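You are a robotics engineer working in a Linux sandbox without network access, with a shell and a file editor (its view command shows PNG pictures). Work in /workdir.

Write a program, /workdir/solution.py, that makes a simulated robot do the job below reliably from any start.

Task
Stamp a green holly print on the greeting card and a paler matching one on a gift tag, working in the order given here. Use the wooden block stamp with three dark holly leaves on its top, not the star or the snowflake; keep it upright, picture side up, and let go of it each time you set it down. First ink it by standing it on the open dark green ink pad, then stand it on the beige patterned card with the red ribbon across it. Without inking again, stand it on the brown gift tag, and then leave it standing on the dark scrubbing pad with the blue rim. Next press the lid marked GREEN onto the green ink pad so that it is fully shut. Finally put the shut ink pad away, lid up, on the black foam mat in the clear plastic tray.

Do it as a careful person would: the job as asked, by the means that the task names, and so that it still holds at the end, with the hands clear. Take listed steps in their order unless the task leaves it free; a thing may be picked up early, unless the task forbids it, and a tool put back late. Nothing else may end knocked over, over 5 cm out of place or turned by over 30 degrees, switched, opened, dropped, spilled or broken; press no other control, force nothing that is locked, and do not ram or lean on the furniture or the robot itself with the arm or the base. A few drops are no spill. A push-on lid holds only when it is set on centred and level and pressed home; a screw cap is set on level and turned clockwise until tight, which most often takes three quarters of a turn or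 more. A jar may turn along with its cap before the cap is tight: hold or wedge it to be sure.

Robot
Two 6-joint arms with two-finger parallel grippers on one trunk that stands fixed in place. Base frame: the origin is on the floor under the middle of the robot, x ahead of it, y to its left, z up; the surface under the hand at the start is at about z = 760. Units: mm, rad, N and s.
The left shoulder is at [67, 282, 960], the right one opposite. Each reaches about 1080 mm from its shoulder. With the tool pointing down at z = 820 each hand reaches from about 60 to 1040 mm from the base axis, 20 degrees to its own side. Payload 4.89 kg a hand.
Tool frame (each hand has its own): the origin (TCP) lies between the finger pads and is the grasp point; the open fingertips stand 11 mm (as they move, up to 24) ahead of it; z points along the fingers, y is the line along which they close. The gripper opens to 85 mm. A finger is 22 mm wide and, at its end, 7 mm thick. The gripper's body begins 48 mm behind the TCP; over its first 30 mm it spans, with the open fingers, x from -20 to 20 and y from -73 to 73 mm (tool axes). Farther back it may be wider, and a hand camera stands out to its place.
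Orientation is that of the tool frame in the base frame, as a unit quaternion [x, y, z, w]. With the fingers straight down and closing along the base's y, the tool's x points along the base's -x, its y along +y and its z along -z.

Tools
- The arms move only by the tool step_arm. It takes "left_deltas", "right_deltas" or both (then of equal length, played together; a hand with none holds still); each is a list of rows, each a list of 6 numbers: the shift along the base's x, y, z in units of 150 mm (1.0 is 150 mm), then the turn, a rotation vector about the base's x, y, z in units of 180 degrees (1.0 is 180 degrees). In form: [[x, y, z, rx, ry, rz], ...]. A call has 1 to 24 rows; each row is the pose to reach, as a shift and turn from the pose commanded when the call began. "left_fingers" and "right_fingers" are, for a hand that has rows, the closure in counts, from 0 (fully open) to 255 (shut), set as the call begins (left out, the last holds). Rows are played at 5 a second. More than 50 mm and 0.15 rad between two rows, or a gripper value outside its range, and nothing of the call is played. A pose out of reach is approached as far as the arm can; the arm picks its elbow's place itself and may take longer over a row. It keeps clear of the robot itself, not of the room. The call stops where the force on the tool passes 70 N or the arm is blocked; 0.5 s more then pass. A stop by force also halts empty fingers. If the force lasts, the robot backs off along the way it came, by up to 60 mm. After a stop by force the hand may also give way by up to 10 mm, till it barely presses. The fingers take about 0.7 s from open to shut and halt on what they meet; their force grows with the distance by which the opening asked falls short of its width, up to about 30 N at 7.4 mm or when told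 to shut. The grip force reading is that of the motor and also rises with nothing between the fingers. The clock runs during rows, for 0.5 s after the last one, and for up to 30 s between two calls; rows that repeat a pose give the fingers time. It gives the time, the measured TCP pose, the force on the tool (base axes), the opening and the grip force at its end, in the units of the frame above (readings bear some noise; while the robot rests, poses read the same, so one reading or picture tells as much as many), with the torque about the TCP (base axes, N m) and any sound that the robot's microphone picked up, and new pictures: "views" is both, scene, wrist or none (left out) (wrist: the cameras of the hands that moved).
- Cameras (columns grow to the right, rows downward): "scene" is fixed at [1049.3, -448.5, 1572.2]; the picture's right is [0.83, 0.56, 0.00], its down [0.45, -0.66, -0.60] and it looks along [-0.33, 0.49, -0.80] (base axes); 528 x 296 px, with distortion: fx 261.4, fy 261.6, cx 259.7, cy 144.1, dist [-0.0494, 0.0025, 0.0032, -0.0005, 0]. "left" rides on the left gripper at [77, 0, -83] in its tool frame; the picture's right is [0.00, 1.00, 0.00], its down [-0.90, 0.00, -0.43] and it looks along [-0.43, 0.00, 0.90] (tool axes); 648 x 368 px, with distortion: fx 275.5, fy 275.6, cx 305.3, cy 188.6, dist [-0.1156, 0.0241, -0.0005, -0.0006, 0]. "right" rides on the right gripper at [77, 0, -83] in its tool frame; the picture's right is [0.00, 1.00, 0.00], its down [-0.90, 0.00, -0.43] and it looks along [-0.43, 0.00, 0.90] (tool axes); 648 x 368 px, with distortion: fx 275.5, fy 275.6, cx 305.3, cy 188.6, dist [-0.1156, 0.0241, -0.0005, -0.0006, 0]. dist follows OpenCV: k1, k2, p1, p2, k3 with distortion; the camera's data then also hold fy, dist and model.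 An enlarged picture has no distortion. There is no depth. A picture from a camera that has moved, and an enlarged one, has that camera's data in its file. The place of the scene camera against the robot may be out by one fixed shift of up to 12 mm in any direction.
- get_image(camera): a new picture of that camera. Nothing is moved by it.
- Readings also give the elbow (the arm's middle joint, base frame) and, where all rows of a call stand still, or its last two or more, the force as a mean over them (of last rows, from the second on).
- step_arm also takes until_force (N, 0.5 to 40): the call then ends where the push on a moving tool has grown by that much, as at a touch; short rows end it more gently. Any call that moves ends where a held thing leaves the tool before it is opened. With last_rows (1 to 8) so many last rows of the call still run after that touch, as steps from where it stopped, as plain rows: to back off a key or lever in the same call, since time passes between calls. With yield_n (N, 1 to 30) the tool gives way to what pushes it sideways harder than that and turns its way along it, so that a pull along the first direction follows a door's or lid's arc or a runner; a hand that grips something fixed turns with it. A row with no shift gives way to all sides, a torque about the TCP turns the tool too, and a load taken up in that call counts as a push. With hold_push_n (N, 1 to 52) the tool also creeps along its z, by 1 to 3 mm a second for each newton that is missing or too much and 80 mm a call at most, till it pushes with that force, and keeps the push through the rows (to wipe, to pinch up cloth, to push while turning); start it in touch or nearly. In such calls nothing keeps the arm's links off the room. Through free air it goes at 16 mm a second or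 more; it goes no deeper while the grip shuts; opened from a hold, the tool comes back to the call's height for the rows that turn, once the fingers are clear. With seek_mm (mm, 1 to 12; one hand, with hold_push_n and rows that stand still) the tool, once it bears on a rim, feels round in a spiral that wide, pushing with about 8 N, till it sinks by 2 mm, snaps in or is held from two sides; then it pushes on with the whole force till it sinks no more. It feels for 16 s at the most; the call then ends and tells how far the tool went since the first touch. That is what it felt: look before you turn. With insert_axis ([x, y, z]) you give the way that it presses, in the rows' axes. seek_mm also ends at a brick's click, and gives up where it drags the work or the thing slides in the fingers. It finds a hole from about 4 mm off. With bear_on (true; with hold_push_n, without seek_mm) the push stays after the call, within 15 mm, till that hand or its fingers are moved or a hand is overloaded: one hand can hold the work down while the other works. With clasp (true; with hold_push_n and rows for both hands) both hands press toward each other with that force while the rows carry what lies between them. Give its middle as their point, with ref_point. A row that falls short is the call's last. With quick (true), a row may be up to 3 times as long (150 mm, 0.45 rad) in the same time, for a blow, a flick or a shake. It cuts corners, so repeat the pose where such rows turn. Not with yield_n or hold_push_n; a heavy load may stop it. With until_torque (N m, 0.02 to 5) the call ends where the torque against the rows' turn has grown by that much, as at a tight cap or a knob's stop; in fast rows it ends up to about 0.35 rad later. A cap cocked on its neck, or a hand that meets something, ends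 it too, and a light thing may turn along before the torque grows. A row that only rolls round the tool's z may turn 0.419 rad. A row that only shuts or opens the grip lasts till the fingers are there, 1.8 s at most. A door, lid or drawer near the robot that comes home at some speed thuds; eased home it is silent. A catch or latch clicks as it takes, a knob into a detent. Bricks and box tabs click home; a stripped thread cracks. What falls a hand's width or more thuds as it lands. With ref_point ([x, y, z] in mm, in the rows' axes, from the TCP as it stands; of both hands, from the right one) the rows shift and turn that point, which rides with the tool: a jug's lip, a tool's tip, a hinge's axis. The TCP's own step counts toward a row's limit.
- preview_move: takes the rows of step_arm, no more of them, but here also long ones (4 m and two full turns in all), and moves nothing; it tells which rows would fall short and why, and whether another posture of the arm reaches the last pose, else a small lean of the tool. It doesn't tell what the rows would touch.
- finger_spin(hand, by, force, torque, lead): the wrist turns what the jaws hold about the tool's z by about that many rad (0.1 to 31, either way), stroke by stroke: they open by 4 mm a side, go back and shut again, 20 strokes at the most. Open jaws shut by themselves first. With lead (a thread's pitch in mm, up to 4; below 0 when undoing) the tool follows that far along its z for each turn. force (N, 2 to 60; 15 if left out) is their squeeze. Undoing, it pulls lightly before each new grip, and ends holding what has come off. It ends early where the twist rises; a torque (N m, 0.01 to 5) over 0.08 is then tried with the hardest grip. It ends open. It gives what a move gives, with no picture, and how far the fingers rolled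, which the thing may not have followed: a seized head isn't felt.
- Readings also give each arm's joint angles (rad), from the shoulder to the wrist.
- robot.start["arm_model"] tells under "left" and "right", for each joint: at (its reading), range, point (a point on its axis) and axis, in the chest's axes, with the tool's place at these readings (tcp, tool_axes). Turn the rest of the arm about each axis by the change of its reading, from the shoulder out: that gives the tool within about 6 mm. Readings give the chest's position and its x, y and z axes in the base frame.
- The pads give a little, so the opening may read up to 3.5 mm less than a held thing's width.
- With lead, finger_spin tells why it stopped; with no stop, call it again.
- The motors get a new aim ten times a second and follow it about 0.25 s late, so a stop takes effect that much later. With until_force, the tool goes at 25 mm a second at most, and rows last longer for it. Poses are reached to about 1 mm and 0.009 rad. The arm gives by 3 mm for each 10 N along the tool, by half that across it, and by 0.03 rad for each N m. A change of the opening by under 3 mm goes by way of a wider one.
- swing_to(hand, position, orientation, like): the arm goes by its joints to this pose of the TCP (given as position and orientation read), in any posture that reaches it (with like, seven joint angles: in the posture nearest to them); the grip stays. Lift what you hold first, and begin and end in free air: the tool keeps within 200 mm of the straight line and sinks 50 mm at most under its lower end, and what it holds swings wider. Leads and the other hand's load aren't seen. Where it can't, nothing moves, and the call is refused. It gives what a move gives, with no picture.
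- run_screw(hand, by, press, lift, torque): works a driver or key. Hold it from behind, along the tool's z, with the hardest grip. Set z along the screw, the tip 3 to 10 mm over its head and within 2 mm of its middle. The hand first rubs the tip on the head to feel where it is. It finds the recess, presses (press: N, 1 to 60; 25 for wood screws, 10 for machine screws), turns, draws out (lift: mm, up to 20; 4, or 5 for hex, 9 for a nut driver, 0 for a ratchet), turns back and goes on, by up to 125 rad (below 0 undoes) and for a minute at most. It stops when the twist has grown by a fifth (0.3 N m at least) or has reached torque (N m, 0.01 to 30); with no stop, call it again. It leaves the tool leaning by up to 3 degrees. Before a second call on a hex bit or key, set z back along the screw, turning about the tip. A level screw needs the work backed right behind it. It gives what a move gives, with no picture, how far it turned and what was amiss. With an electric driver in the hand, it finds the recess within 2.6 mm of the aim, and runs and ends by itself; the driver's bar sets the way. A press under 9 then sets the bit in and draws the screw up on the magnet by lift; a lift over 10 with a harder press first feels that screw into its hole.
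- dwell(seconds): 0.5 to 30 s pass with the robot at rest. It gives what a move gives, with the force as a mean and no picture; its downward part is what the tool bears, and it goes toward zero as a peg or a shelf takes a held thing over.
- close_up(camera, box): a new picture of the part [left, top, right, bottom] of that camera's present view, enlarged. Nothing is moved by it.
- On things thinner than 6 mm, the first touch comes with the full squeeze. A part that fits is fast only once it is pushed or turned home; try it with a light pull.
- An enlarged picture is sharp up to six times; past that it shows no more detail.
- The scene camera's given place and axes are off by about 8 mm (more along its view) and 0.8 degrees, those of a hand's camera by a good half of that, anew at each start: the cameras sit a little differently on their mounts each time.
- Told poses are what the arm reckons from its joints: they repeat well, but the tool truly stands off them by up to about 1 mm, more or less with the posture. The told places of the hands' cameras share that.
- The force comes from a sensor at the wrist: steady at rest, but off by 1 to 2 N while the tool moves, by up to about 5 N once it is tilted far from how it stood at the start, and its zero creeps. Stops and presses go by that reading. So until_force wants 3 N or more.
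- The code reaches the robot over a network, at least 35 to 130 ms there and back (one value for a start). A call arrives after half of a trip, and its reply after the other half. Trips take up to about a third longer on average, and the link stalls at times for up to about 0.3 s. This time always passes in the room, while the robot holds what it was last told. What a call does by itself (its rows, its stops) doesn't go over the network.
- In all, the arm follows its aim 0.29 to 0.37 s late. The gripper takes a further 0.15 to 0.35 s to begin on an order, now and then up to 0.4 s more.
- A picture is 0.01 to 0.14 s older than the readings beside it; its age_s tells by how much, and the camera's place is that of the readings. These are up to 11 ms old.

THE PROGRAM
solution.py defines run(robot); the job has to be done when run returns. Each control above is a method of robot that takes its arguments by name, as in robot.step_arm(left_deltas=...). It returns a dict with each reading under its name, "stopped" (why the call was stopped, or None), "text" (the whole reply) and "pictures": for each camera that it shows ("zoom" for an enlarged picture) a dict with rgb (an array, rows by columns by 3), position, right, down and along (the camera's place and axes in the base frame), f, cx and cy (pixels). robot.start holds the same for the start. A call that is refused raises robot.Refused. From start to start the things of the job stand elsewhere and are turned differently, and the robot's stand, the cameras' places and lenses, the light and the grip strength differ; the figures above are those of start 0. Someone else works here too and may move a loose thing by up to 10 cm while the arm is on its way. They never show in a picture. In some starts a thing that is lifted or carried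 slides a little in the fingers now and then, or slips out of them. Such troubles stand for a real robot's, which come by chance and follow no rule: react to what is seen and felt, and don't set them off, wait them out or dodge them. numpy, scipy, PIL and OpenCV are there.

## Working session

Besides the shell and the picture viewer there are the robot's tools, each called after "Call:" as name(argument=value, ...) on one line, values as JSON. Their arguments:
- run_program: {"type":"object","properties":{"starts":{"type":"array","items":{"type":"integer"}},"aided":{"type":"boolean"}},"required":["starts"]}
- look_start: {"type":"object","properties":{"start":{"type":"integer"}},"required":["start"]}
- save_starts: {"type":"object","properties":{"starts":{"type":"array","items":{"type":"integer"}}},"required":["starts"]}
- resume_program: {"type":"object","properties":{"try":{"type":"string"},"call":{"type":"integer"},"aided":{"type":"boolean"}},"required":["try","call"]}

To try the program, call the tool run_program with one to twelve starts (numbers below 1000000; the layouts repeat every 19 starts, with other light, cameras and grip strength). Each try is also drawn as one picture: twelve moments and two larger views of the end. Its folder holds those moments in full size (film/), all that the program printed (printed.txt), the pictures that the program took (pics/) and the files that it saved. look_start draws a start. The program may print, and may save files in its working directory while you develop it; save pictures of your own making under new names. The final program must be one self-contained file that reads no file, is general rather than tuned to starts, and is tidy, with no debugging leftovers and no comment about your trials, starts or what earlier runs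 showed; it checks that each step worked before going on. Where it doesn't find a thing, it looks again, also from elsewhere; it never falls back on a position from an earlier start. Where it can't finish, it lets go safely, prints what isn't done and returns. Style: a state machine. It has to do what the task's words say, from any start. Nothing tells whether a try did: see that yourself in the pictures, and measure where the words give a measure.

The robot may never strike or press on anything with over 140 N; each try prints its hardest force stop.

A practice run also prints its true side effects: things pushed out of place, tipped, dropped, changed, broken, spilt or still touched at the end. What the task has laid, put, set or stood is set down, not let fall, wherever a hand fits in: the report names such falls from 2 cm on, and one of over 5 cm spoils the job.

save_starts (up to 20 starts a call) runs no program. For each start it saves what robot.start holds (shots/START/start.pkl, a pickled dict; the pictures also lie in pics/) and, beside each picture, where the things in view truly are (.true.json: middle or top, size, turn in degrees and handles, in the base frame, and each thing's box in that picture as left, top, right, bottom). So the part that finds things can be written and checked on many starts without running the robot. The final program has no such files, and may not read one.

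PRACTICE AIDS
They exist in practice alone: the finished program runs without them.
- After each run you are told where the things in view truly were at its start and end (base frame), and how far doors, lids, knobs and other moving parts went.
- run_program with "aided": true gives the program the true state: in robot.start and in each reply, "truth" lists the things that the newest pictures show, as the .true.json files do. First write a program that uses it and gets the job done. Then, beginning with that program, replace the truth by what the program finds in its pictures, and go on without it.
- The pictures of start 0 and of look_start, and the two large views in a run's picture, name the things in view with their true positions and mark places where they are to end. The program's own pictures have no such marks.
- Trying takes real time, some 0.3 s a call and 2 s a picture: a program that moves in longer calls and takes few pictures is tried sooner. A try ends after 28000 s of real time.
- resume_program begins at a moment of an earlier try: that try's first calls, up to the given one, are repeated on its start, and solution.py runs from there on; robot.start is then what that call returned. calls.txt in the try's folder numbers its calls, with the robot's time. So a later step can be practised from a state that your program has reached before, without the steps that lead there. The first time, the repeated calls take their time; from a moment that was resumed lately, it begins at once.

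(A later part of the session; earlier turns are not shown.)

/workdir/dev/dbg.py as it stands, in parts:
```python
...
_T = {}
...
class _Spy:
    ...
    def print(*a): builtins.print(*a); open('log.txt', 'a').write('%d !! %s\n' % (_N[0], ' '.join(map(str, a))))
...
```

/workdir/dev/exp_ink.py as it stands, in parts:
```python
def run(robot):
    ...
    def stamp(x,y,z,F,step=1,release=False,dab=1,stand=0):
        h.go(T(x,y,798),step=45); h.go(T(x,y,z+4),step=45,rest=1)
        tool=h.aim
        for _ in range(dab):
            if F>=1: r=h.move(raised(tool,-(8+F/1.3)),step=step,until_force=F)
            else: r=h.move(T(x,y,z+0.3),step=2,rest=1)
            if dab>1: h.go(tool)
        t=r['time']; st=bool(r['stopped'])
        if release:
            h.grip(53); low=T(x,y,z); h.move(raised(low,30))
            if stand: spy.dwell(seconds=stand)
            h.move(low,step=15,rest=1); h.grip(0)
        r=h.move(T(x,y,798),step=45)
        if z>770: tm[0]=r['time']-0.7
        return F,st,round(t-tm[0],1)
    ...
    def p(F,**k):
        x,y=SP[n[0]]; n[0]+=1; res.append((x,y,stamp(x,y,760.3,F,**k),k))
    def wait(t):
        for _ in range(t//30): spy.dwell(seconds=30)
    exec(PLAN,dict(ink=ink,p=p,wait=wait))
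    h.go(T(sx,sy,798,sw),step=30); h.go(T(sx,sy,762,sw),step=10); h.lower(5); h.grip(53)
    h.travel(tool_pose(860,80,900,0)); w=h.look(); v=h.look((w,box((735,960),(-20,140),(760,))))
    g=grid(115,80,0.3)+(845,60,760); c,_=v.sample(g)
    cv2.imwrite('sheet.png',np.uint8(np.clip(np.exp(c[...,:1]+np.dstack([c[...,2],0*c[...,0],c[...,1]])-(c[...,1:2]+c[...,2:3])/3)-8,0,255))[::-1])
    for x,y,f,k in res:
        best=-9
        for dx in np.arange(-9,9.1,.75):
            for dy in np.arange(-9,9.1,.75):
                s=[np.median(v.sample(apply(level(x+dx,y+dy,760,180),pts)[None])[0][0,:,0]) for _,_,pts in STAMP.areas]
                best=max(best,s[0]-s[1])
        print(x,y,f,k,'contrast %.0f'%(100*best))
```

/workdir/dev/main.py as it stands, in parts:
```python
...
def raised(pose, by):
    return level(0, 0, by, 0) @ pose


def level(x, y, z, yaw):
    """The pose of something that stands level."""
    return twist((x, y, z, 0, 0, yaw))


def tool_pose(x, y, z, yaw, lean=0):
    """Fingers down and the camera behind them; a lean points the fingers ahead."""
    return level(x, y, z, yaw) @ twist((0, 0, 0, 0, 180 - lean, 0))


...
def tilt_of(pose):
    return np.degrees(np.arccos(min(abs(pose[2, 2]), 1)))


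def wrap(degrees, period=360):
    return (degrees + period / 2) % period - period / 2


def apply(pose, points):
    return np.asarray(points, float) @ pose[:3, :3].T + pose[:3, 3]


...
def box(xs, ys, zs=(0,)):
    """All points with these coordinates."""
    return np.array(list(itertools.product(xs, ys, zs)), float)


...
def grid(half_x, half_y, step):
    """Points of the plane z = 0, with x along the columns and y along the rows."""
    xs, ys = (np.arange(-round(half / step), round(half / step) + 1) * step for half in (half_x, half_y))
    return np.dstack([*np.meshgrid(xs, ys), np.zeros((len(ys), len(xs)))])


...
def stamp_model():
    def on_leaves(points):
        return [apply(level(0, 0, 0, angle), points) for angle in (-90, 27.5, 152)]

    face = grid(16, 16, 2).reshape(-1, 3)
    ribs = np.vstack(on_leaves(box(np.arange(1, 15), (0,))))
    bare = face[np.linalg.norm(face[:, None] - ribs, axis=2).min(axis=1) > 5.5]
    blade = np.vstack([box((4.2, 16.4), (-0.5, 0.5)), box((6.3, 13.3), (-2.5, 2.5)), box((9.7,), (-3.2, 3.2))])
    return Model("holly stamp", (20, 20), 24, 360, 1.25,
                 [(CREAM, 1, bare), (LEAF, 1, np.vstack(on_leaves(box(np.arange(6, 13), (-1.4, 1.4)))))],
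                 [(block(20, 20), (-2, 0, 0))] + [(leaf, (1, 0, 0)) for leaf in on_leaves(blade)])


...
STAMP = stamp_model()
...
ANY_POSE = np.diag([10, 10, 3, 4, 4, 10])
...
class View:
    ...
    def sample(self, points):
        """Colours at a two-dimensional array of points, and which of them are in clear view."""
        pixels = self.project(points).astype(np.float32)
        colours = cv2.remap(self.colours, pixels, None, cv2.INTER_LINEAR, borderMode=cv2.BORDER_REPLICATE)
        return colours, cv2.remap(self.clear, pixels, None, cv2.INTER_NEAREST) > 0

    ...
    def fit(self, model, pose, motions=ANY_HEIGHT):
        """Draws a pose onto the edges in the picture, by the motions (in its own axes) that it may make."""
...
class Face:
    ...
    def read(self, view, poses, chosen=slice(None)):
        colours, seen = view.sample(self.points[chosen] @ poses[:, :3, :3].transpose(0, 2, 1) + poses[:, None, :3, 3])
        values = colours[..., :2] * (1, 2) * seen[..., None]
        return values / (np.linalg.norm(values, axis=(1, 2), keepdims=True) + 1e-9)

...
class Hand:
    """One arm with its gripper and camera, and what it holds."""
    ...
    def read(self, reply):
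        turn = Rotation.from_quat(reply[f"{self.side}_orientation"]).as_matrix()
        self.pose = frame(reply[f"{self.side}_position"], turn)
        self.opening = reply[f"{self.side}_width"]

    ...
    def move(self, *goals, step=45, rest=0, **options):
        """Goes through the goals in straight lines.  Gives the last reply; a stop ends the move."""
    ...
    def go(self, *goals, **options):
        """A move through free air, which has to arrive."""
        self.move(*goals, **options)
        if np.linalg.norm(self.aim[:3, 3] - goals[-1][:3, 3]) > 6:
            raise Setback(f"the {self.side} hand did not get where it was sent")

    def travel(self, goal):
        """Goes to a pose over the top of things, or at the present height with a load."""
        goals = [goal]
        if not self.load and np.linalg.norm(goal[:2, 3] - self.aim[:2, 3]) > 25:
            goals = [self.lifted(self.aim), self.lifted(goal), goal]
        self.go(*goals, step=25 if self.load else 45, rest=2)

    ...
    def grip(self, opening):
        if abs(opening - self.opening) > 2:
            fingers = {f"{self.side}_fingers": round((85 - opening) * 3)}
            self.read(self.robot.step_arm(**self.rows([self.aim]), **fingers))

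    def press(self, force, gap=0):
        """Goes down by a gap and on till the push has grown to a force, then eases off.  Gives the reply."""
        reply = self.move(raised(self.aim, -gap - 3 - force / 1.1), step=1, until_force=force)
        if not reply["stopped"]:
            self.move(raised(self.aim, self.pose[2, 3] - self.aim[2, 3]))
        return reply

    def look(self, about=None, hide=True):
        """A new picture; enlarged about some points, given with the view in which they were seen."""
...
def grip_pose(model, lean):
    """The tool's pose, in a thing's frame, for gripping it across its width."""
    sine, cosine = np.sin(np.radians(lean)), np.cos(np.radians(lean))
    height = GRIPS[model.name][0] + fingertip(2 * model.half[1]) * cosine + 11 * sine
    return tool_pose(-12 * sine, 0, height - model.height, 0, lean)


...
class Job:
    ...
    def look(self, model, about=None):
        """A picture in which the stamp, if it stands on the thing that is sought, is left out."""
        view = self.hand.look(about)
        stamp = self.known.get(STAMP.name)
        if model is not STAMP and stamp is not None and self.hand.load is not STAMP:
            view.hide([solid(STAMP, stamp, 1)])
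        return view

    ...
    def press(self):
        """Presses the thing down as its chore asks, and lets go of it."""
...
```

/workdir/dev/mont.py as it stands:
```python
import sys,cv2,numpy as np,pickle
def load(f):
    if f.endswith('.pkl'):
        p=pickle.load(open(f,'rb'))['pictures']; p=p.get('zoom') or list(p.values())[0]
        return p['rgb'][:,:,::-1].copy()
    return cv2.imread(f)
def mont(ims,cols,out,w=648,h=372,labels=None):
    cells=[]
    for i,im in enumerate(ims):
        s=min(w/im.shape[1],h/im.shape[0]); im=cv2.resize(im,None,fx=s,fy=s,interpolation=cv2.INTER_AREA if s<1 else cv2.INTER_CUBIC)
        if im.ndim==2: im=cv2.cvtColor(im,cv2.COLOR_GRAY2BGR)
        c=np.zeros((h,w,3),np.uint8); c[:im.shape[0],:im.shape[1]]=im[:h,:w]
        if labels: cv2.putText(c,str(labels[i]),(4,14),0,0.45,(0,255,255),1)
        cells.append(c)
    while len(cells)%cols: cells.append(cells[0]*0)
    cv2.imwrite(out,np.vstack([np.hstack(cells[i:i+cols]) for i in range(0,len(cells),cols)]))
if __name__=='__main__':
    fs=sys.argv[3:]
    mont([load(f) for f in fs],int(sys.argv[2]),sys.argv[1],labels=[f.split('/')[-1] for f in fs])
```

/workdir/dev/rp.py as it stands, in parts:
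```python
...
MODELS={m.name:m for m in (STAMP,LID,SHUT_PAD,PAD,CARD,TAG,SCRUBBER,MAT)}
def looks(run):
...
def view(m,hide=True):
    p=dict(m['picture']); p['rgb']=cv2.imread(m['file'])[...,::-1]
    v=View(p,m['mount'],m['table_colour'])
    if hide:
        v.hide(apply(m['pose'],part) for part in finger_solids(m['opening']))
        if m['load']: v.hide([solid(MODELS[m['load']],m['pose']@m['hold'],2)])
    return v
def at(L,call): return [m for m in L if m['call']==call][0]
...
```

```bash
cd /workdir; cat > dev/exp_ink2.py <<'E'

def run(robot):
    spy=_Spy(robot); h=Hand(spy,'left')
    SP=[(760,115),(796,115),(832,115),(868,115),(904,115),(760,78),(832,78),(760,41),(868,78),(904,78),(792,41),(756,4)]
    def T(x,y,foot,yaw=0): return level(x,y,foot+24,yaw)@grip_pose(STAMP,0)
    h.grip(53); h.travel(T(742,306,795,-60)); h.look(); t=_T['holly stamp']; sx,sy=t['centre'][:2]; sw=wrap(t['yaw']+60,90)-60
    h.travel(T(sx,sy,795,sw)); h.go(T(sx,sy,760,sw),step=8,rest=1); h.grip(0); assert h.opening>30
    h.go(raised(h.aim,38),step=10)
    tm=[0,0]
    def stamp(x,y,z,F,dab=1,hold=0,lift=4):
        h.go(T(x,y,798),step=45); r=h.move(T(x,y,z+4),step=45,rest=2)
        zero=r['left_wrist_force'][2]; fs=[]
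        for k in range(dab):
            d=F/2.6
            for _ in range(4):
                r=h.move(T(x,y,z-d),step=3,rest=1); f=r['left_wrist_force'][2]-zero
                fs.append((round(d,1),round(f,1)))
                if f>F-0.8: break
                d+=(F-f)/2.6
            if hold: spy.dwell(seconds=hold)
            if k<dab-1: h.go(T(x,y,z+lift),step=5)
        t=r['time']
        r=h.move(T(x,y,798),step=45)
        if z>770: tm[0]=r['time']-0.7; print('ink',fs)
        return fs,round(t-tm[0],1)
    def ink(F,**k): return stamp(897,201,775.5,F,**k)
    res=[]; n=[0]
    def p(F,**k):
        x,y=SP[n[0]]; n[0]+=1; res.append((x,y,stamp(x,y,760.3,F,**k),k))
    exec(PLAN,dict(ink=ink,p=p))
    h.go(T(sx,sy,798,sw),step=30); h.go(T(sx,sy,762,sw),step=10); h.press(4); h.grip(53)
    h.travel(tool_pose(860,80,900,0)); w=h.look(); v=h.look((w,box((735,960),(-20,140),(760,))))
    g=grid(115,80,0.3)+(845,60,760); c,_=v.sample(g)
    cv2.imwrite('sheet.png',np.uint8(np.clip(np.exp(c[...,:1]+np.dstack([c[...,2],0*c[...,0],c[...,1]])-(c[...,1:2]+c[...,2:3])/3)-8,0,255))[::-1])
    for x,y,f,k in res:
        best=-9
        for dx in np.arange(-9,9.1,.75):
            for dy in np.arange(-9,9.1,.75):
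                s=[np.median(v.sample(apply(level(x+dx,y+dy,760,180),pts)[None])[0][0,:,0]) for _,_,pts in STAMP.areas]
                best=max(best,s[0]-s[1])
        print(x,y,str(f).replace('np.float64',''),k,'contrast %.0f'%(100*best))
E
cat > dev/plan.py <<'E'
PLAN='''
ink(11,dab=3); p(4); p(12)
ink(11,dab=3); p(6); p(12)
ink(11,dab=3); p(8); p(12)
ink(11,dab=3); p(10); p(12)
ink(11,dab=3); p(6,hold=4); p(12)
ink(11,dab=1,hold=4); p(6); p(12)
'''
E
cat dev/main.py dev/dbg.py dev/plan.py dev/exp_ink2.py > solution.py
```

```text
(no output)
```

Call:
run_program(starts=[0], aided=true)

```text
start 0: the program ran to its end; ended at 216 s after 173 calls; force stops 0; side effects: none; picture: runs/022_start0/film.png
truly, at the start (base frame, mm): holly stamp middle [638.0, 332.0, 772.0], turned -83.0 degrees; green ink pad middle [955.0, 214.0, 768.0], turned -90.0 degrees; acetate card front middle [945.0, -32.0, 761.0], turned -137.0 degrees; kraft gift tag middle [755.0, 89.0, 760.0], turned -88.0 degrees; stamp scrubbing pad middle [651.0, 35.0, 767.0], turned 100.0 degrees; black foam stamping mat middle [905.0, -235.0, 770.0], turned -103.0 degrees; star stamp middle [500.0, 300.0, 772.0], turned -90.0 degrees; felt ink blender middle [632.0, 400.0, 793.0], turned -90.0 degrees; snowflake stamp middle [500.0, 400.0, 772.0], turned -90.0 degrees; white card blank middle [653.0, -335.0, 760.0], turned 1.0 degrees; eraser middle [630.0, 490.0, 766.0], turned -70.0 degrees; cream gift tag middle [635.0, -90.0, 760.0], turned 7.0 degrees; scalloped stamp block middle [480.0, -100.0, 772.0], turned -90.0 degrees; square stamp block middle [740.0, 215.0, 766.0], turned -99.0 degrees; stamping platform lid middle [780.0, 440.0, 780.0], turned to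 -0.2 degrees (shut 0.0, open 115.0); greeting cling stamp middle [775.0, 440.0, 775.0], turned -90.0 degrees
truly, at the end (base frame, mm): holly stamp middle [638.0, 332.0, 772.0], turned -83.0 degrees; green ink pad middle [955.0, 214.0, 768.0], turned -90.0 degrees; acetate card front middle [945.0, -32.0, 761.0], turned -137.0 degrees; kraft gift tag middle [755.0, 89.0, 760.0], turned -88.0 degrees; stamp scrubbing pad middle [651.0, 35.0, 767.0], turned 100.0 degrees; black foam stamping mat middle [905.0, -235.0, 770.0], turned -103.0 degrees; scrap card sheet middle [947.0, 3.0, 760.0], turned -92.0 degrees; green ink pad lid middle [850.0, 209.0, 766.0], turned -90.0 degrees; gold border sticker middle [803.0, -34.0, 760.0], turned -72.0 degrees; silver gem sticker middle [794.0, -34.0, 761.0], turned -10.0 degrees; silver gem sticker middle [798.0, -41.0, 761.0], turned -30.0 degrees; gem sticker sheet middle [785.0, -38.0, 760.0], turned -72.0 degrees; silver gem sticker middle [784.0, -41.0, 761.0], turned 50.0 degrees; silver gem sticker middle [799.0, -49.0, 761.0], turned -50.0 degrees; silver gem sticker middle [803.0, -56.0, 761.0], turned -70.0 degrees; silver gem sticker middle [789.0, -54.0, 761.0], turned 30.0 degrees
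truly, parts that move: stamping platform lid turns from 0 (shut) to 115 (open) degrees: -0.2 at the start, -0.2 to -0.2 on the way, -0.2 at the end
ink [(4.2, 3.0), (7.3, 8.3), (8.3, 9.9), (8.8, 10.1), (4.2, 1.3), (8.0, 7.7), (9.2, 11.4), (4.2, 2.1), (7.7, 8.1), (8.8, 9.7), (9.3, 9.7)]
ink [(4.2, 1.0), (8.1, 7.8), (9.3, 9.5), (9.9, 11.4), (4.2, 0.9), (8.1, 7.6), (9.4, 11.3), (4.2, 1.0), (8.1, 7.8), (9.3, 9.7), (9.8, 11.3)]
ink [(4.2, 1.2), (8.0, 7.7), (9.3, 9.6), (9.8, 11.5), (4.2, 1.6), (7.8, 8.2), (8.9, 10.0), (9.3, 9.8), (4.2, 1.3), (8.0, 7.8), (9.2, 9.7), (9.7, 11.6)]
ink [(4.2, 0.2), (8.4, 7.4), (9.8, 11.3), (4.2, 0.7), (8.2, 7.7), (9.5, 9.6), (10.0, 11.1), (4.2, 1.0), (8.1, 7.7), (9.3, 9.8), (9.8, 11.6)]
ink [(4.2, 1.7), (7.8, 8.1), (8.9, 10.1), (9.3, 9.8), (4.2, 0.6), (8.2, 7.7), (9.5, 9.5), (10.1, 11.2), (4.2, 0.5), (8.3, 7.7), (9.5, 9.6), (10.1, 11.3)]
ink [(4.2, -0.2), (8.5, 7.1), (10.0, 11.0)]
760 115 ([(1.5, 4.1)], 4.6) {} contrast 5
796 115 ([(4.6, 9.9), (5.4, 9.9), (6.2, 12.0)], 11.1) {} contrast 5
832 115 ([(2.3, 4.7), (2.8, 4.9), (3.2, 6.4)], 6.7) {} contrast 1
868 115 ([(4.6, 8.2), (6.1, 11.5)], 12.2) {} contrast 1
904 115 ([(3.1, 5.3), (4.1, 7.3)], 5.6) {} contrast 0
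760 78 ([(4.6, 8.8), (5.8, 10.8), (6.3, 14.3)], 12.7) {} contrast 4
832 78 ([(3.8, 5.9), (5.4, 9.3)], 5.8) {} contrast 32
760 41 ([(4.6, 7.2), (6.5, 11.7)], 11.6) {} contrast 1
868 78 ([(2.3, 3.5), (3.3, 5.3)], 5.7) {'hold': 4} contrast 2
904 78 ([(4.6, 7.8), (6.2, 10.8), (6.7, 11.1), (7.0, 10.9)], 17.7) {} contrast 8
792 41 ([(2.3, 3.4), (3.3, 4.3), (4.0, 5.7)], 7.1) {} contrast 0
756 4 ([(4.6, 7.2), (6.5, 11.3)], 12.7) {} contrast 2
```

Call:
run_program(starts=[2], aided=true)

```text
start 2: the program ran to its end; ended at 215 s after 166 calls; force stops 0; side effects: none; picture: runs/023_start2/film.png
truly, at the start (base frame, mm): holly stamp middle [742.0, 306.0, 772.0], turned 120.0 degrees; green ink pad middle [897.0, 201.0, 768.0], turned 89.0 degrees; acetate card front middle [845.0, -32.0, 761.0], turned -137.0 degrees; kraft gift tag middle [516.0, 201.0, 760.0], turned -82.0 degrees; stamp scrubbing pad middle [594.0, 92.0, 767.0], turned 8.0 degrees; black foam stamping mat middle [805.0, -235.0, 770.0], turned -103.0 degrees; felt ink blender middle [532.0, 400.0, 793.0], turned -90.0 degrees; snowflake stamp middle [400.0, 400.0, 772.0], turned -90.0 degrees; star stamp middle [400.0, 300.0, 772.0], turned -90.0 degrees; eraser middle [530.0, 490.0, 766.0], turned -70.0 degrees; cream gift tag middle [535.0, -90.0, 760.0], turned 7.0 degrees; stamping platform lid middle [680.0, 440.0, 780.0], turned to -0.2 degrees (shut 0.0, open 115.0); greeting cling stamp middle [675.0, 440.0, 775.0], turned -90.0 degrees; pearl sticker sheet middle [699.0, -108.0, 760.0], turned -100.0 degrees; square stamp block middle [640.0, 215.0, 766.0], turned -99.0 degrees; stamping platform middle [680.0, 440.0, 772.0], turned -90.0 degrees
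truly, at the end (base frame, mm): holly stamp middle [742.0, 305.0, 772.0], turned 120.0 degrees; green ink pad middle [895.0, 202.0, 768.0], turned 89.0 degrees; acetate card front middle [846.0, -32.0, 761.0], turned -137.0 degrees; kraft gift tag middle [516.0, 201.0, 760.0], turned -82.0 degrees; stamp scrubbing pad middle [594.0, 92.0, 767.0], turned 8.0 degrees; black foam stamping mat middle [805.0, -235.0, 770.0], turned -103.0 degrees; scrap card sheet middle [847.0, 3.0, 760.0], turned -92.0 degrees; green ink pad lid middle [750.0, 210.0, 766.0], turned -90.0 degrees; gold border sticker middle [703.0, -34.0, 761.0], turned -72.0 degrees; red pearl sticker middle [726.0, -80.0, 762.0], turned -90.0 degrees; gem sticker sheet middle [685.0, -38.0, 760.0], turned -72.0 degrees; red pearl sticker middle [725.0, -91.0, 762.0], turned -90.0 degrees; red pearl sticker middle [723.0, -101.0, 762.0], turned -90.0 degrees; red pearl sticker middle [721.0, -112.0, 762.0], turned -90.0 degrees; pearl sticker sheet middle [700.0, -108.0, 760.0], turned -100.0 degrees; square stamp block middle [640.0, 215.0, 766.0], turned -99.0 degrees
truly, parts that move: stamping platform lid turns from 0 (shut) to 115 (open) degrees: -0.2 at the start, -0.2 to -0.2 on the way, -0.2 at the end
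ink [(4.2, 7.2), (5.7, 9.4), (6.3, 11.2), (4.2, 7.0), (5.8, 8.9), (6.6, 9.7), (7.1, 12.2), (4.2, 7.9), (5.4, 9.4), (6.0, 9.6), (6.6, 11.2)]
ink [(4.2, 7.2), (5.7, 9.2), (6.4, 10.9), (4.2, 7.2), (5.7, 8.7), (6.6, 10.7), (4.2, 7.0), (5.8, 9.2), (6.5, 10.2)]
ink [(4.2, 7.3), (5.7, 9.1), (6.4, 10.3), (4.2, 6.9), (5.8, 8.7), (6.7, 9.7), (7.2, 12.2), (4.2, 6.9), (5.8, 8.8), (6.7, 10.4)]
ink [(4.2, 6.3), (6.0, 9.1), (6.8, 11.1), (4.2, 7.1), (5.7, 9.1), (6.5, 10.4), (4.2, 6.7), (5.9, 8.8), (6.7, 10.3)]
ink [(4.2, 7.1), (5.7, 9.7), (6.2, 9.5), (6.8, 10.6), (4.2, 5.7), (6.3, 8.8), (7.1, 10.8), (4.2, 5.6), (6.3, 9.2), (7.0, 10.8)]
ink [(4.2, 5.7), (6.3, 9.0), (7.0, 10.9)]
760 115 ([(1.5, 2.8), (2.0, 4.9)], 5.9) {} contrast 26
796 115 ([(4.6, 9.0), (5.8, 10.3), (6.4, 12.1)], 12.8) {} contrast 51
832 115 ([(2.3, 3.4), (3.3, 5.6)], 5.9) {} contrast 34
868 115 ([(4.6, 7.1), (6.5, 11.3)], 11.8) {} contrast 43
904 115 ([(3.1, 4.2), (4.5, 6.6), (5.1, 6.5), (5.7, 7.9)], 7.9) {} contrast 48
760 78 ([(4.6, 8.7), (5.9, 10.5), (6.5, 12.4)], 15.4) {} contrast 41
832 78 ([(3.8, 6.5), (5.2, 7.9), (6.0, 9.3)], 7.3) {} contrast 56
760 41 ([(4.6, 7.2), (6.5, 11.6)], 13.3) {} contrast 33
868 78 ([(2.3, 2.5), (3.7, 5.7)], 5.9) {'hold': 4} contrast 37
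904 78 ([(4.6, 5.3), (7.2, 10.5), (7.8, 11.7)], 17.3) {} contrast 45
792 41 ([(2.3, 2.7), (3.6, 6.3)], 6.3) {} contrast 25
756 4 ([(4.6, 7.1), (6.5, 10.2), (7.2, 11.0), (7.6, 11.2)], 14.5) {} contrast 25
```

View /workdir/runs/023_start2/sheet.png

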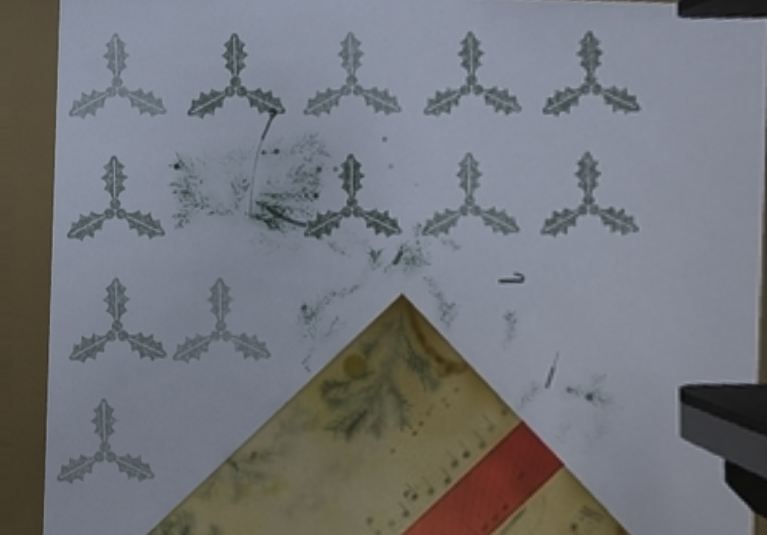

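```bash
cd /workdir; python3 - <<'E'
import sys; sys.path.insert(0,'dev')
from rp import *
for run in ('021_start5','021_start19','021_start2'):
    L=looks(run); last={}
    for m in L:
        for n in ('kraft gift tag','acetate card front','stamp scrubbing pad'):
            t=m['truth'].get(n)
            if t:
                v=(*np.round(t['centre'],1),round(t['yaw'],1))
                if n in last and max(abs(np.subtract(v,last[n])))>0.9: print(run,m['call'],n,np.array(last[n]),'->',np.array(v))
                last[n]=v
E
```

```text
021_start5 149 kraft gift tag [573. 147. 760.  19.] -> [571. 146. 760.  18.]
021_start5 304 kraft gift tag [571. 146. 760.  18.] -> [554. 140. 760.  20.]
021_start19 141 acetate card front [ 945.  -32.  761. -137.] -> [ 945.  -31.  761. -137.]
021_start19 178 kraft gift tag [755.  89. 760. -88.] -> [759.  92. 760. -88.]
021_start2 140 kraft gift tag [516. 201. 760. -82.] -> [515. 201. 760. -82.]
```

```bash
cd /workdir; awk '$1>=155 && $1<=180' runs/021_start19/log.txt | grep -v azimuth | cut -c1-130; awk '$1>=285 && $1<=305' runs/021_start5/log.txt | grep -v azimuth| cut -c1-130
```

```text
155     . l 19 [753.1 88.7 789.7] [-0.70 0.10 1.30] 40.00 stopped in row 14 (left hand): the force on the tool changed by as much 
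155   pressed stamp the gift tag early -0.10 tilt 0.13 t=144.1
156     . l 1 [753.1 88.7 789.6] [-0.90 0.00 0.10] 54.00 
157     . l 3 [753.0 88.8 821.4] [-0.20 -1.20 -0.50] 54.00 
157 check stamp the gift tag
159   still holly stamp [-0.54 -0.38 -0.80] q 0.68 shown 1.00 tilt 0.00 err [0.37 1.09] 0.5
159 begin stand the stamp on the scrubbing pad
159 prepare stand the stamp on the scrubbing pad
160     . l 1 [753.0 88.8 821.5] [0.10 -0.20 -0.60] 84.80 
163     . l 10 [664.2 27.5 884.6] [-1.00 0.20 -0.40] 84.80 
165   spot scrubbing pad [651.0 35.5 775.0] 100.23 q 0.93 shown 1.00 dz -0.30 tilt 0.00 err [-0.01 0.52] 0.2
167     . l 7 [769.3 83.6 884.8] [-1.40 -0.30 -0.20] 84.80 
169   spot holly stamp [755.2 88.6 784.4] 1.37 q 0.86 shown 1.00 dz -0.47 tilt 0.00 err [0.15 0.63] 0.4
169 pick stand the stamp on the scrubbing pad
171 stand the stamp on the scrubbing pad lean 0 yaws 1.37 10.23
172     . l 1 [769.2 83.5 884.8] [-1.20 -0.30 0.10] 52.80 
173     . l 6 [755.6 88.7 820.0] [-0.70 -1.30 0.00] 52.80 
175   still holly stamp [0.11 0.18 0.26] q 0.55 shown 1.00 tilt 0.00 err [0.27 0.81] 0.6
176     . l 9 [755.4 89.2 788.5] [-0.80 -0.40 0.30] 52.80 
177     . l 1 [755.5 89.2 788.6] [-1.00 -1.00 0.00] 40.00 
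179   hold holly stamp q 0.58 vs centred [-0.35 -0.22 -0.76] err [0.61 -0.00] 0.2
179 carry stand the stamp on the scrubbing pad t=162.7
180     . l 6 [780.7 89.7 825.9] [-1.30 -0.70 -0.60] 40.00 
285     . l 9 [522.3 199.6 1019.9] [0.00 -0.20 0.20] 85.20 
286   free [438.0 -3.00 760.0] 80.32
288     . l 9 [670.1 129.1 884.8] [-0.40 -0.40 0.00] 85.20 
289    lean? green lid 0.69 0.76 10.64
290    lean? green lid 0.65 0.68 10.93
290   spot green lid [654.0 135.8 782.7] -59.00 q 0.65 shown 1.00 dz 0.00 tilt 0.00 err [-1.96 -0.24] 0.0
290 pick lay the lid flat
292 lay the lid flat lean 0 yaws -59.00 -47.37
293     . l 1 [670.1 129.2 884.8] [-0.20 -0.60 -0.10] 77.10 
294     . l 7 [656.5 135.5 810.0] [0.10 -0.10 0.60] 77.10 
296   still green lid [-0.52 1.44 -0.26] q 0.36 shown 1.00 tilt 0.00 err [-2.47 1.20] -0.3
297     . l 6 [655.9 136.8 790.6] [0.00 0.40 0.40] 77.10 
298     . l 1 [660.0 138.0 800.4] [5.20 5.50 19.50] 33.60 
298 !! Setback: the fingers did not close on the green lid
298 recover lay the lid flat
299     . l 1 [661.5 138.6 802.5] [0.10 -0.20 0.40] 77.70 
300     . l 3 [656.1 137.2 815.4] [-0.40 0.20 -0.50] 77.70 
300 begin lay the lid flat
300 prepare lay the lid flat
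301     . l 1 [656.0 137.2 815.2] [-0.10 0.10 -0.60] 85.20 
303     . l 10 [602.7 19.90 990.1] [-0.10 0.20 0.00] 85.20 
305     . l 9 [522.2 199.5 1019.7] [0.50 -0.20 -0.40] 85.20 
```

```bash
cd /workdir; grep "    \. " runs/023_start2/log.txt | sed -n 5,30p | cut -c1-80; python3 - <<'E'
s=open('dev/exp_ink2.py').read()
s=s.replace("def stamp(x,y,z,F,dab=1,hold=0,lift=4):","def stamp(x,y,z,F,dab=1,hold=0,lift=4,release=False,stand=0,again=0):")
s=s.replace("""            if k<dab-1: h.go""","""            if release:
                h.move(T(x,y,z),step=10); h.grip(53)
                if stand and k==dab-1: spy.dwell(seconds=stand)
                h.grip(0)
                if again and k==dab-1: h.move(T(x,y,z-d),step=3,rest=1)
            if k<dab-1: h.go""")
s=s.replace("print('ink',fs)","pass")
s=s.replace("exec(PLAN,dict(ink=ink,p=p))","exec(PLAN,dict(ink=ink,p=p,wait=lambda t: spy.dwell(seconds=t)))")
open('dev/exp_ink2.py','w').write(s)
E
cat > dev/plan.py <<'E'
PLAN='''
ink(11,dab=3,release=True,stand=25); p(9.5,release=True); wait(8); p(13)
ink(11,dab=3,release=True,stand=25,again=1); p(9.5,release=True); wait(8); p(13)
ink(11,dab=3,release=True); p(9.5,release=True); wait(20); p(13)
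ink(11,dab=3,release=True); p(9.5,release=True); wait(30); p(13)
ink(11,dab=3,release=True); p(9.5,release=True); wait(30); wait(15); p(13)
ink(11,dab=3,release=True); p(9.5,release=True,stand=10); p(13)
'''
E
cat dev/main.py dev/dbg.py dev/plan.py dev/exp_ink2.py > solution.py
```

```text
7     . l 1 [742.4 306.0 788.2] [-0.60 0.30 0.10] 40.10 
8     . l 4 [741.7 306.1 826.3] [-0.40 -0.10 -0.40] 40.10 
9     . l 8 [897.3 200.9 825.6] [-0.50 0.30 -0.30] 40.10 
10     . l 3 [897.2 200.9 807.5] [-0.90 0.50 -0.10] 40.10 
11     . l 4 [897.1 200.9 803.6] [-1.70 0.10 7.10] 40.10 
12     . l 2 [897.4 200.9 803.6] [-1.90 0.20 9.30] 40.10 
13     . l 2 [897.9 200.6 803.3] [-2.20 0.30 11.10] 40.10 
14     . l 3 [897.6 201.0 807.7] [-0.90 0.40 -0.60] 40.10 
15     . l 4 [897.5 200.9 803.4] [-2.50 0.30 6.90] 40.10 
16     . l 2 [897.8 200.9 803.4] [-2.70 0.30 8.80] 40.10 
17     . l 2 [897.6 200.9 803.3] [0.00 0.00 9.60] 40.10 
18     . l 2 [897.5 200.9 803.3] [-3.30 0.80 12.10] 40.10 
19     . l 3 [897.2 201.0 807.5] [-0.90 -0.40 -0.50] 40.10 
20     . l 4 [897.3 200.8 803.5] [-1.70 0.40 7.80] 40.10 
21     . l 2 [897.6 200.7 803.4] [-2.10 0.30 9.30] 40.10 
22     . l 2 [897.8 200.7 803.4] [-1.50 0.10 9.50] 40.10 
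23     . l 2 [897.8 200.8 803.4] [-2.10 0.20 11.10] 40.10 
24     . l 1 [896.8 200.7 826.2] [-0.40 0.50 -0.80] 40.10 
25     . l 4 [760.2 115.1 826.2] [-0.10 0.30 0.20] 40.10 
26     . l 3 [760.2 115.2 792.6] [-0.50 0.30 0.00] 40.10 
27     . l 3 [760.3 114.9 788.8] [-0.80 0.40 2.80] 40.10 
28     . l 2 [760.3 114.9 788.7] [-1.70 0.60 4.90] 40.10 
29     . l 1 [759.7 115.3 826.5] [-1.00 0.30 -0.40] 40.10 
30     . l 1 [795.6 115.2 826.4] [-1.00 0.10 -0.50] 40.10 
31     . l 3 [796.0 115.1 792.6] [-0.30 0.40 -0.10] 40.10 
32     . l 4 [796.5 114.8 788.4] [-3.20 1.10 8.90] 40.10 
```

Call:
run_program(starts=[2], aided=true)

```text
start 2: the program ran to its end; ended at 483 s after 245 calls; force stops 0; side effects: none; picture: runs/024_start2/film.png
truly, at the start (base frame, mm): holly stamp middle [742.0, 306.0, 772.0], turned 120.0 degrees; green ink pad middle [897.0, 201.0, 768.0], turned 89.0 degrees; acetate card front middle [845.0, -32.0, 761.0], turned -137.0 degrees; kraft gift tag middle [516.0, 201.0, 760.0], turned -82.0 degrees; stamp scrubbing pad middle [594.0, 92.0, 767.0], turned 8.0 degrees; black foam stamping mat middle [805.0, -235.0, 770.0], turned -103.0 degrees; felt ink blender middle [532.0, 400.0, 793.0], turned -90.0 degrees; snowflake stamp middle [400.0, 400.0, 772.0], turned -90.0 degrees; star stamp middle [400.0, 300.0, 772.0], turned -90.0 degrees; eraser middle [530.0, 490.0, 766.0], turned -70.0 degrees; cream gift tag middle [535.0, -90.0, 760.0], turned 7.0 degrees; stamping platform lid middle [680.0, 440.0, 780.0], turned to -0.2 degrees (shut 0.0, open 115.0); greeting cling stamp middle [675.0, 440.0, 775.0], turned -90.0 degrees; pearl sticker sheet middle [699.0, -108.0, 760.0], turned -100.0 degrees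; square stamp block middle [640.0, 215.0, 766.0], turned -99.0 degrees; stamping platform middle [680.0, 440.0, 772.0], turned -90.0 degrees
truly, at the end (base frame, mm): holly stamp middle [743.0, 306.0, 772.0], turned 120.0 degrees; green ink pad middle [896.0, 202.0, 768.0], turned 89.0 degrees; acetate card front middle [845.0, -31.0, 761.0], turned -137.0 degrees; kraft gift tag middle [516.0, 201.0, 760.0], turned -82.0 degrees; stamp scrubbing pad middle [594.0, 92.0, 767.0], turned 8.0 degrees; black foam stamping mat middle [805.0, -235.0, 770.0], turned -103.0 degrees; scrap card sheet middle [847.0, 4.0, 760.0], turned -92.0 degrees; green ink pad lid middle [750.0, 210.0, 766.0], turned -90.0 degrees; gold border sticker middle [703.0, -34.0, 761.0], turned -72.0 degrees; red pearl sticker middle [726.0, -80.0, 762.0], turned -90.0 degrees; gem sticker sheet middle [685.0, -38.0, 760.0], turned -72.0 degrees; red pearl sticker middle [725.0, -90.0, 762.0], turned -90.0 degrees; red pearl sticker middle [723.0, -101.0, 762.0], turned -90.0 degrees; red pearl sticker middle [721.0, -112.0, 762.0], turned -90.0 degrees; pearl sticker sheet middle [700.0, -108.0, 760.0], turned -100.0 degrees; square stamp block middle [640.0, 215.0, 766.0], turned -99.0 degrees
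truly, parts that move: stamping platform lid turns from 0 (shut) to 115 (open) degrees: -0.2 at the start, -0.2 to -0.2 on the way, -0.2 at the end
760 115 ([(3.7, 8.6), (4.0, 8.6), (4.3, 10.7)], 7.2) {'release': True} contrast 51
796 115 ([(5.0, 9.5), (6.3, 13.6)], 26.3) {} contrast 23
832 115 ([(3.7, 7.6), (4.4, 9.4)], 6.0) {'release': True} contrast 58
868 115 ([(5.0, 8.8), (6.6, 10.3), (7.7, 12.2), (8.0, 13.8)], 27.3) {} contrast 28
904 115 ([(3.7, 6.1), (5.0, 8.4), (5.4, 8.5), (5.8, 10.1)], 8.0) {'release': True} contrast 58
760 78 ([(5.0, 10.0), (6.2, 12.0), (6.5, 12.0), (6.9, 14.0)], 41.7) {} contrast 23
832 78 ([(3.7, 7.8), (4.3, 9.3)], 6.2) {'release': True} contrast 54
760 41 ([(5.0, 9.8), (6.2, 12.0), (6.6, 14.0)], 48.4) {} contrast 23
868 78 ([(3.7, 7.2), (4.5, 9.0)], 6.0) {'release': True} contrast 55
904 78 ([(5.0, 8.6), (6.7, 12.1), (7.0, 11.8), (7.5, 11.8)], 64.6) {} contrast 16
792 41 ([(3.7, 7.8), (4.3, 7.9), (4.9, 9.8)], 7.4) {'release': True, 'stand': 10} contrast 57
756 4 ([(5.0, 9.9), (6.2, 11.7), (6.7, 13.9)], 29.8) {} contrast 29
```

```bash
cd /workdir; ls runs; cat > /tmp/lean.py <<'E'
import sys; sys.path.insert(0,'/workdir/dev')
from rp import *
import re
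N={'green lid':'green ink pad lid','shut ink pad':'green ink pad lid','holly stamp':'holly stamp','ink pad':'green ink pad'}
for run in sys.argv[1:]:
    L=looks(run)
    for line in open(glob.glob('/workdir/runs/%s*'%run)[0]+'/log.txt'):
        m_=re.match(r'(\d+)   spot (green lid|shut ink pad|holly stamp|ink pad) \[(.*?)\] (\S+)',line)
        if not m_: continue
        m=at(L,int(m_[1])); model=MODELS[m_[2]]; v=view(m)
        pose=level(*map(float,m_[3].split()),float(m_[4]))
        b=v.fit(model,pose); l=v.fit(model,v.fit(model,b.pose,ANY_POSE).pose,ANY_POSE)
        t=m['truth'].get(N[model.name],{})
        print(run,m_[1],model.name[:9],'q %.2f %.2f tilt %.1f true %s  z %.1f %.1f'%(b.quality,l.quality,tilt_of(l.pose),t.get('tilt'),b.pose[2,3],l.pose[2,3]))
E
python3 /tmp/lean.py 021_start2 021_start5 021_start19
```

```text
002_start0
003_start0
004_start6
005_start6
006_start6
007_start0
008_start0
008_start17
008_start6
009_start0
009_start1
009_start2
009_start3
009_start4
009_start5
009_start6
009_start7
010_start19
010_start5
011_start20
011_start21
011_start22
011_start23
011_start25
011_start26
011_start27
011_start28
011_start29
011_start30
011_start31
011_start32
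012_start2
013_start2
014_start2
015_start19
015_start2
015_start5
016_start2
017_start2
018_start2
019_start2
020_start2
021_start19
021_start2
021_start5
022_start0
023_start2
024_start2
021_start2 27 ink pad q 0.90 0.90 tilt 0.2 true 0  z 775.6 775.5
021_start2 31 holly sta q 0.86 0.86 tilt 1.3 true 0  z 783.2 783.9
021_start2 71 holly sta q 0.95 0.95 tilt 1.0 true 0  z 799.5 799.9
021_start2 131 holly sta q 0.87 0.87 tilt 5.3 true 0  z 783.1 787.7
021_start2 168 ink pad q 0.90 0.90 tilt 0.1 true 0  z 775.7 775.7
021_start2 196 ink pad q 0.88 0.88 tilt 0.3 true 0  z 776.0 776.1
021_start2 200 green lid q 0.90 0.90 tilt 0.8 true 0  z 772.2 772.6
021_start2 257 shut ink  q 0.89 0.89 tilt 0.4 true 0  z 779.4 779.3
021_start5 27 ink pad q 0.88 0.88 tilt 0.4 true 0  z 776.5 776.6
021_start5 31 holly sta q 0.82 0.92 tilt 3.8 true 0  z 783.0 786.1
021_start5 74 holly sta q 0.93 0.93 tilt 0.5 true 0  z 799.2 799.5
021_start5 140 holly sta q 0.89 0.90 tilt 1.1 true 0  z 783.1 783.8
021_start5 177 ink pad q 0.88 0.86 tilt 0.3 true 0  z 776.4 776.4
021_start5 205 ink pad q 0.85 0.85 tilt 0.1 true 0  z 775.6 775.6
021_start5 209 green lid q 0.92 0.92 tilt 0.5 true 0  z 771.6 771.9
021_start5 231 green lid q 0.54 0.85 tilt 10.9 true 11  z 783.5 777.9
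021_start5 239 green lid q 0.63 0.65 tilt 11.0 true 11  z 782.8 778.5
021_start5 256 green lid q 0.63 0.65 tilt 11.0 true 11  z 782.9 778.7
021_start5 273 green lid q 0.65 0.67 tilt 11.0 true 11  z 782.7 778.2
021_start5 290 green lid q 0.65 0.68 tilt 10.9 true 11  z 782.7 778.5
021_start5 310 green lid q 0.71 0.84 tilt 10.6 true 11  z 777.4 778.4
021_start5 340 ink pad q 0.84 0.84 tilt 0.1 true 0  z 775.7 775.7
021_start5 344 green lid q 0.58 0.58 tilt 0.6 true 0  z 771.1 771.6
021_start5 390 shut ink  q 0.72 0.71 tilt 0.6 true 0  z 781.4 781.5
021_start5 408 shut ink  q 0.68 0.68 tilt 0.6 true 0  z 781.3 781.4
021_start5 426 shut ink  q 0.72 0.72 tilt 0.6 true 0  z 781.3 781.4
021_start19 29 ink pad q 0.83 0.82 tilt 0.3 true 0  z 775.2 775.3
021_start19 33 holly sta q 0.94 0.94 tilt 1.4 true 0  z 783.4 784.2
021_start19 50 ink pad q 0.83 0.82 tilt 0.3 true 0  z 775.1 775.1
021_start19 54 holly sta q 0.95 0.66 tilt 9.8 true 0  z 784.0 789.6
021_start19 102 holly sta q 0.91 0.90 tilt 0.7 true 0  z 799.4 799.9
021_start19 169 holly sta q 0.85 0.91 tilt 3.2 true 0  z 783.9 786.5
021_start19 208 ink pad q 0.84 0.83 tilt 0.3 true 0  z 775.3 775.4
021_start19 240 ink pad q 0.83 0.83 tilt 0.3 true 0  z 775.5 775.7
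021_start19 244 green lid q 0.93 0.94 tilt 0.8 true 0  z 772.1 772.5
```

```bash
cd /workdir; awk '$1>=212 && $1<=232 || $1>=384 && $1<=450' runs/021_start5/log.txt | grep -v "azimuth\|begin\|prepare\|pick " | cut -c1-135
```

```text
212     . l 1 [813.6 154.8 884.9] [-0.60 0.30 0.60] 76.80 
213     . l 11 [799.4 159.3 799.5] [-0.30 -0.20 0.80] 76.80 
215   still green lid [-0.06 0.41 0.04] q 0.62 shown 1.00 tilt 0.00 err [-0.36 -0.09] 0.0
216     . l 6 [799.3 159.8 779.6] [-0.20 -0.30 0.40] 76.80 
217     . l 1 [799.2 159.8 779.9] [0.10 -0.30 0.40] 68.10 
219   hold green lid q 0.64 vs centred [-0.33 -0.25 -0.03] err [-0.02 -0.42] 0.0
219 carry press the lid onto the ink pad t=220.1
220     . l 5 [799.4 159.8 817.7] [-0.50 -0.30 -0.30] 68.10 
221   slide [0.01 -0.01 0.03] like 1.00 err [0.09 -0.45 -0.19] tilt 0.3 true 0
223     . l 12 [514.7 128.2 818.1] [-0.30 0.50 -0.20] 0.00 stopped in row 11 (left hand): the held thing left the tool; the commanded p
223 !! Setback: the green lid slipped out of the fingers
223 recover press the lid onto the ink pad
224     . l 1 [517.2 128.1 817.9] [-0.30 -0.20 -0.10] 77.70 
225     . l 3 [516.6 128.2 842.6] [-0.50 0.20 -0.40] 77.70 
226     . l 1 [516.6 128.1 842.6] [-0.60 0.20 -0.30] 85.20 
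229     . l 6 [589.5 127.6 884.9] [-1.10 0.20 -0.20] 85.20 
230    lean? green lid 0.41 0.79 10.68
231    lean? green lid 0.56 0.85 10.93
231   spot green lid [654.7 135.8 777.9] -58.81 q 0.85 shown 1.00 dz 0.00 tilt 10.93 err [-1.30 -0.17] 0.2
232     . l 8 [602.3 19.80 989.9] [-0.20 0.80 0.00] 85.20 
384     . r 12 [868.9 -283.4 885.9] [-0.10 0.00 0.40] 85.20 
386   spot foam mat [854.2 -286.0 776.0] 166.56 q 0.85 shown 1.00 dz 0.14 tilt 0.00 err [-0.82 -0.97] -0.4
388     . r 17 [480.6 135.8 885.5] [0.70 0.00 0.30] 85.20 
390   spot shut ink pad [472.3 122.3 779.3] -34.67 q 0.72 shown 1.00 dz 2.07 tilt 0.00 err [0.35 -0.74] -0.7
392 put the ink pad on the foam mat lean 0 yaws -34.67 -13.44
393     . r 1 [480.6 135.7 885.6] [0.40 0.10 0.60] 77.10 
394     . r 13 [472.7 123.0 809.6] [0.50 -0.10 0.90] 77.10 
396   still shut ink pad [-0.44 -0.16 0.05] q 0.37 shown 1.00 tilt 0.00 err [-0.10 -0.90] -0.6
397     . r 8 [471.7 122.3 782.1] [-0.30 0.00 0.90] 77.10 
398     . r 1 [471.6 122.3 782.3] [0.10 0.00 0.80] 68.10 
400   hold shut ink pad q 0.46 vs centred [-0.52 0.18 -0.03] err [0.41 -1.07] -0.7
400 carry put the ink pad on the foam mat t=411.6
401     . r 5 [471.8 123.0 821.3] [0.20 -0.10 0.30] 0.00 stopped in row 5 (right hand): the held thing left the tool; the commanded pos
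401 !! Setback: the shut ink pad slipped out of the fingers
401 recover put the ink pad on the foam mat
402     . r 1 [471.8 123.0 821.3] [0.30 0.10 0.10] 77.10 
403     . r 3 [471.6 122.7 846.5] [0.10 -0.20 0.30] 77.10 
404     . r 1 [471.6 122.7 846.6] [0.30 0.00 0.30] 85.20 
406     . r 13 [481.3 134.6 884.6] [0.00 -0.10 0.30] 85.20 
407    lean? shut ink pad 0.59 0.58 1.80
408    lean? shut ink pad 0.68 0.68 0.64
408   spot shut ink pad [471.4 123.0 779.3] -33.30 q 0.68 shown 1.00 dz 2.06 tilt 0.00 err [0.44 -1.04] -0.3
410 put the ink pad on the foam mat lean 0 yaws -33.30 -13.44
411     . r 1 [481.3 134.6 884.6] [0.10 -0.30 0.10] 77.10 
412     . r 13 [471.6 122.8 808.7] [0.20 0.30 0.30] 77.10 
414   still shut ink pad [-0.37 0.04 0.03] q 0.45 shown 1.00 tilt 0.00 err [0.07 -1.00] -0.3
415     . r 8 [470.8 122.7 781.7] [0.20 -0.10 0.50] 77.10 
416     . r 1 [470.9 122.7 781.9] [0.30 -0.40 3.10] 68.10 
418   hold shut ink pad q 0.48 vs centred [-0.61 -0.22 0.11] err [0.27 -1.81] -0.5
418 carry put the ink pad on the foam mat t=432.6
419     . r 5 [471.5 122.8 820.1] [0.10 -0.10 -0.10] 0.00 stopped in row 5 (right hand): the held thing left the tool; the commanded po
419 !! Setback: the shut ink pad slipped out of the fingers
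419 recover put the ink pad on the foam mat
420     . r 1 [471.5 122.8 820.2] [-0.20 -0.20 0.00] 77.10 
421     . r 3 [471.0 122.9 845.4] [0.30 -0.10 0.10] 77.10 
422     . r 1 [471.0 122.9 845.5] [0.30 0.00 -0.10] 85.20 
424     . r 13 [480.3 134.9 884.9] [0.30 0.00 0.20] 85.20 
425    lean? shut ink pad 0.61 0.60 1.76
426    lean? shut ink pad 0.72 0.72 0.64
426   spot shut ink pad [471.6 123.5 779.3] -33.39 q 0.72 shown 1.00 dz 2.12 tilt 0.00 err [0.63 -1.48] -0.4
428 put the ink pad on the foam mat lean 0 yaws -33.39 -13.44
429     . r 1 [480.3 134.9 885.0] [0.10 -0.20 0.30] 77.10 
430     . r 13 [471.8 123.6 808.8] [0.40 -0.30 0.60] 77.10 
432   still shut ink pad [-0.38 -0.40 0.02] q 0.36 shown 1.00 tilt 0.00 err [0.25 -1.88] -0.4
433     . r 8 [470.8 123.3 781.6] [0.10 -0.30 0.70] 77.10 
434     . r 1 [470.8 123.4 781.8] [0.10 -0.10 0.40] 68.10 
436   hold shut ink pad q 0.50 vs centred [-0.41 -0.06 0.16] err [0.54 -1.18] -0.4
436 carry put the ink pad on the foam mat t=453.8
437     . r 5 [471.1 123.5 819.9] [-0.10 0.20 -0.60] 68.10 
438   slide [0.03 -0.02 0.04] like 0.99 err [0.49 -0.82 1.77] tilt 0.3 true 0
440     . r 20 [853.7 -286.1 819.6] [0.00 -0.10 -0.40] 68.10 
441   slide [0.01 0.01 0.00] like 0.98 err [0.19 -1.27 1.44] tilt 0.2 true 0
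443   still foam mat [-1.34 -0.92 -1.55] q 0.80 shown 0.16 tilt 0.00 err [-2.16 -1.88] -2.0
443 set_down put the ink pad on the foam mat
445     . r 3 [851.9 -286.5 803.8] [-0.10 -0.20 -0.10] 68.10 
446   slide [0.01 0.01 0.01] like 0.98 err [0.38 -0.68 1.64] tilt 0.2 true 0
446 press put the ink pad on the foam mat
447     . r 13 [852.3 -286.4 796.5] [0.00 0.20 1.60] 68.10 stopped in row 11 (right hand): the force on the tool changed by as much as 
447   pressed put the ink pad on the foam mat early -1.30 tilt 0.25 t=466.2
448     . r 1 [852.2 -286.4 796.6] [0.10 -0.30 0.40] 72.90 
449     . r 3 [851.9 -286.5 823.8] [0.10 0.50 -0.10] 72.90 
449 check put the ink pad on the foam mat
```

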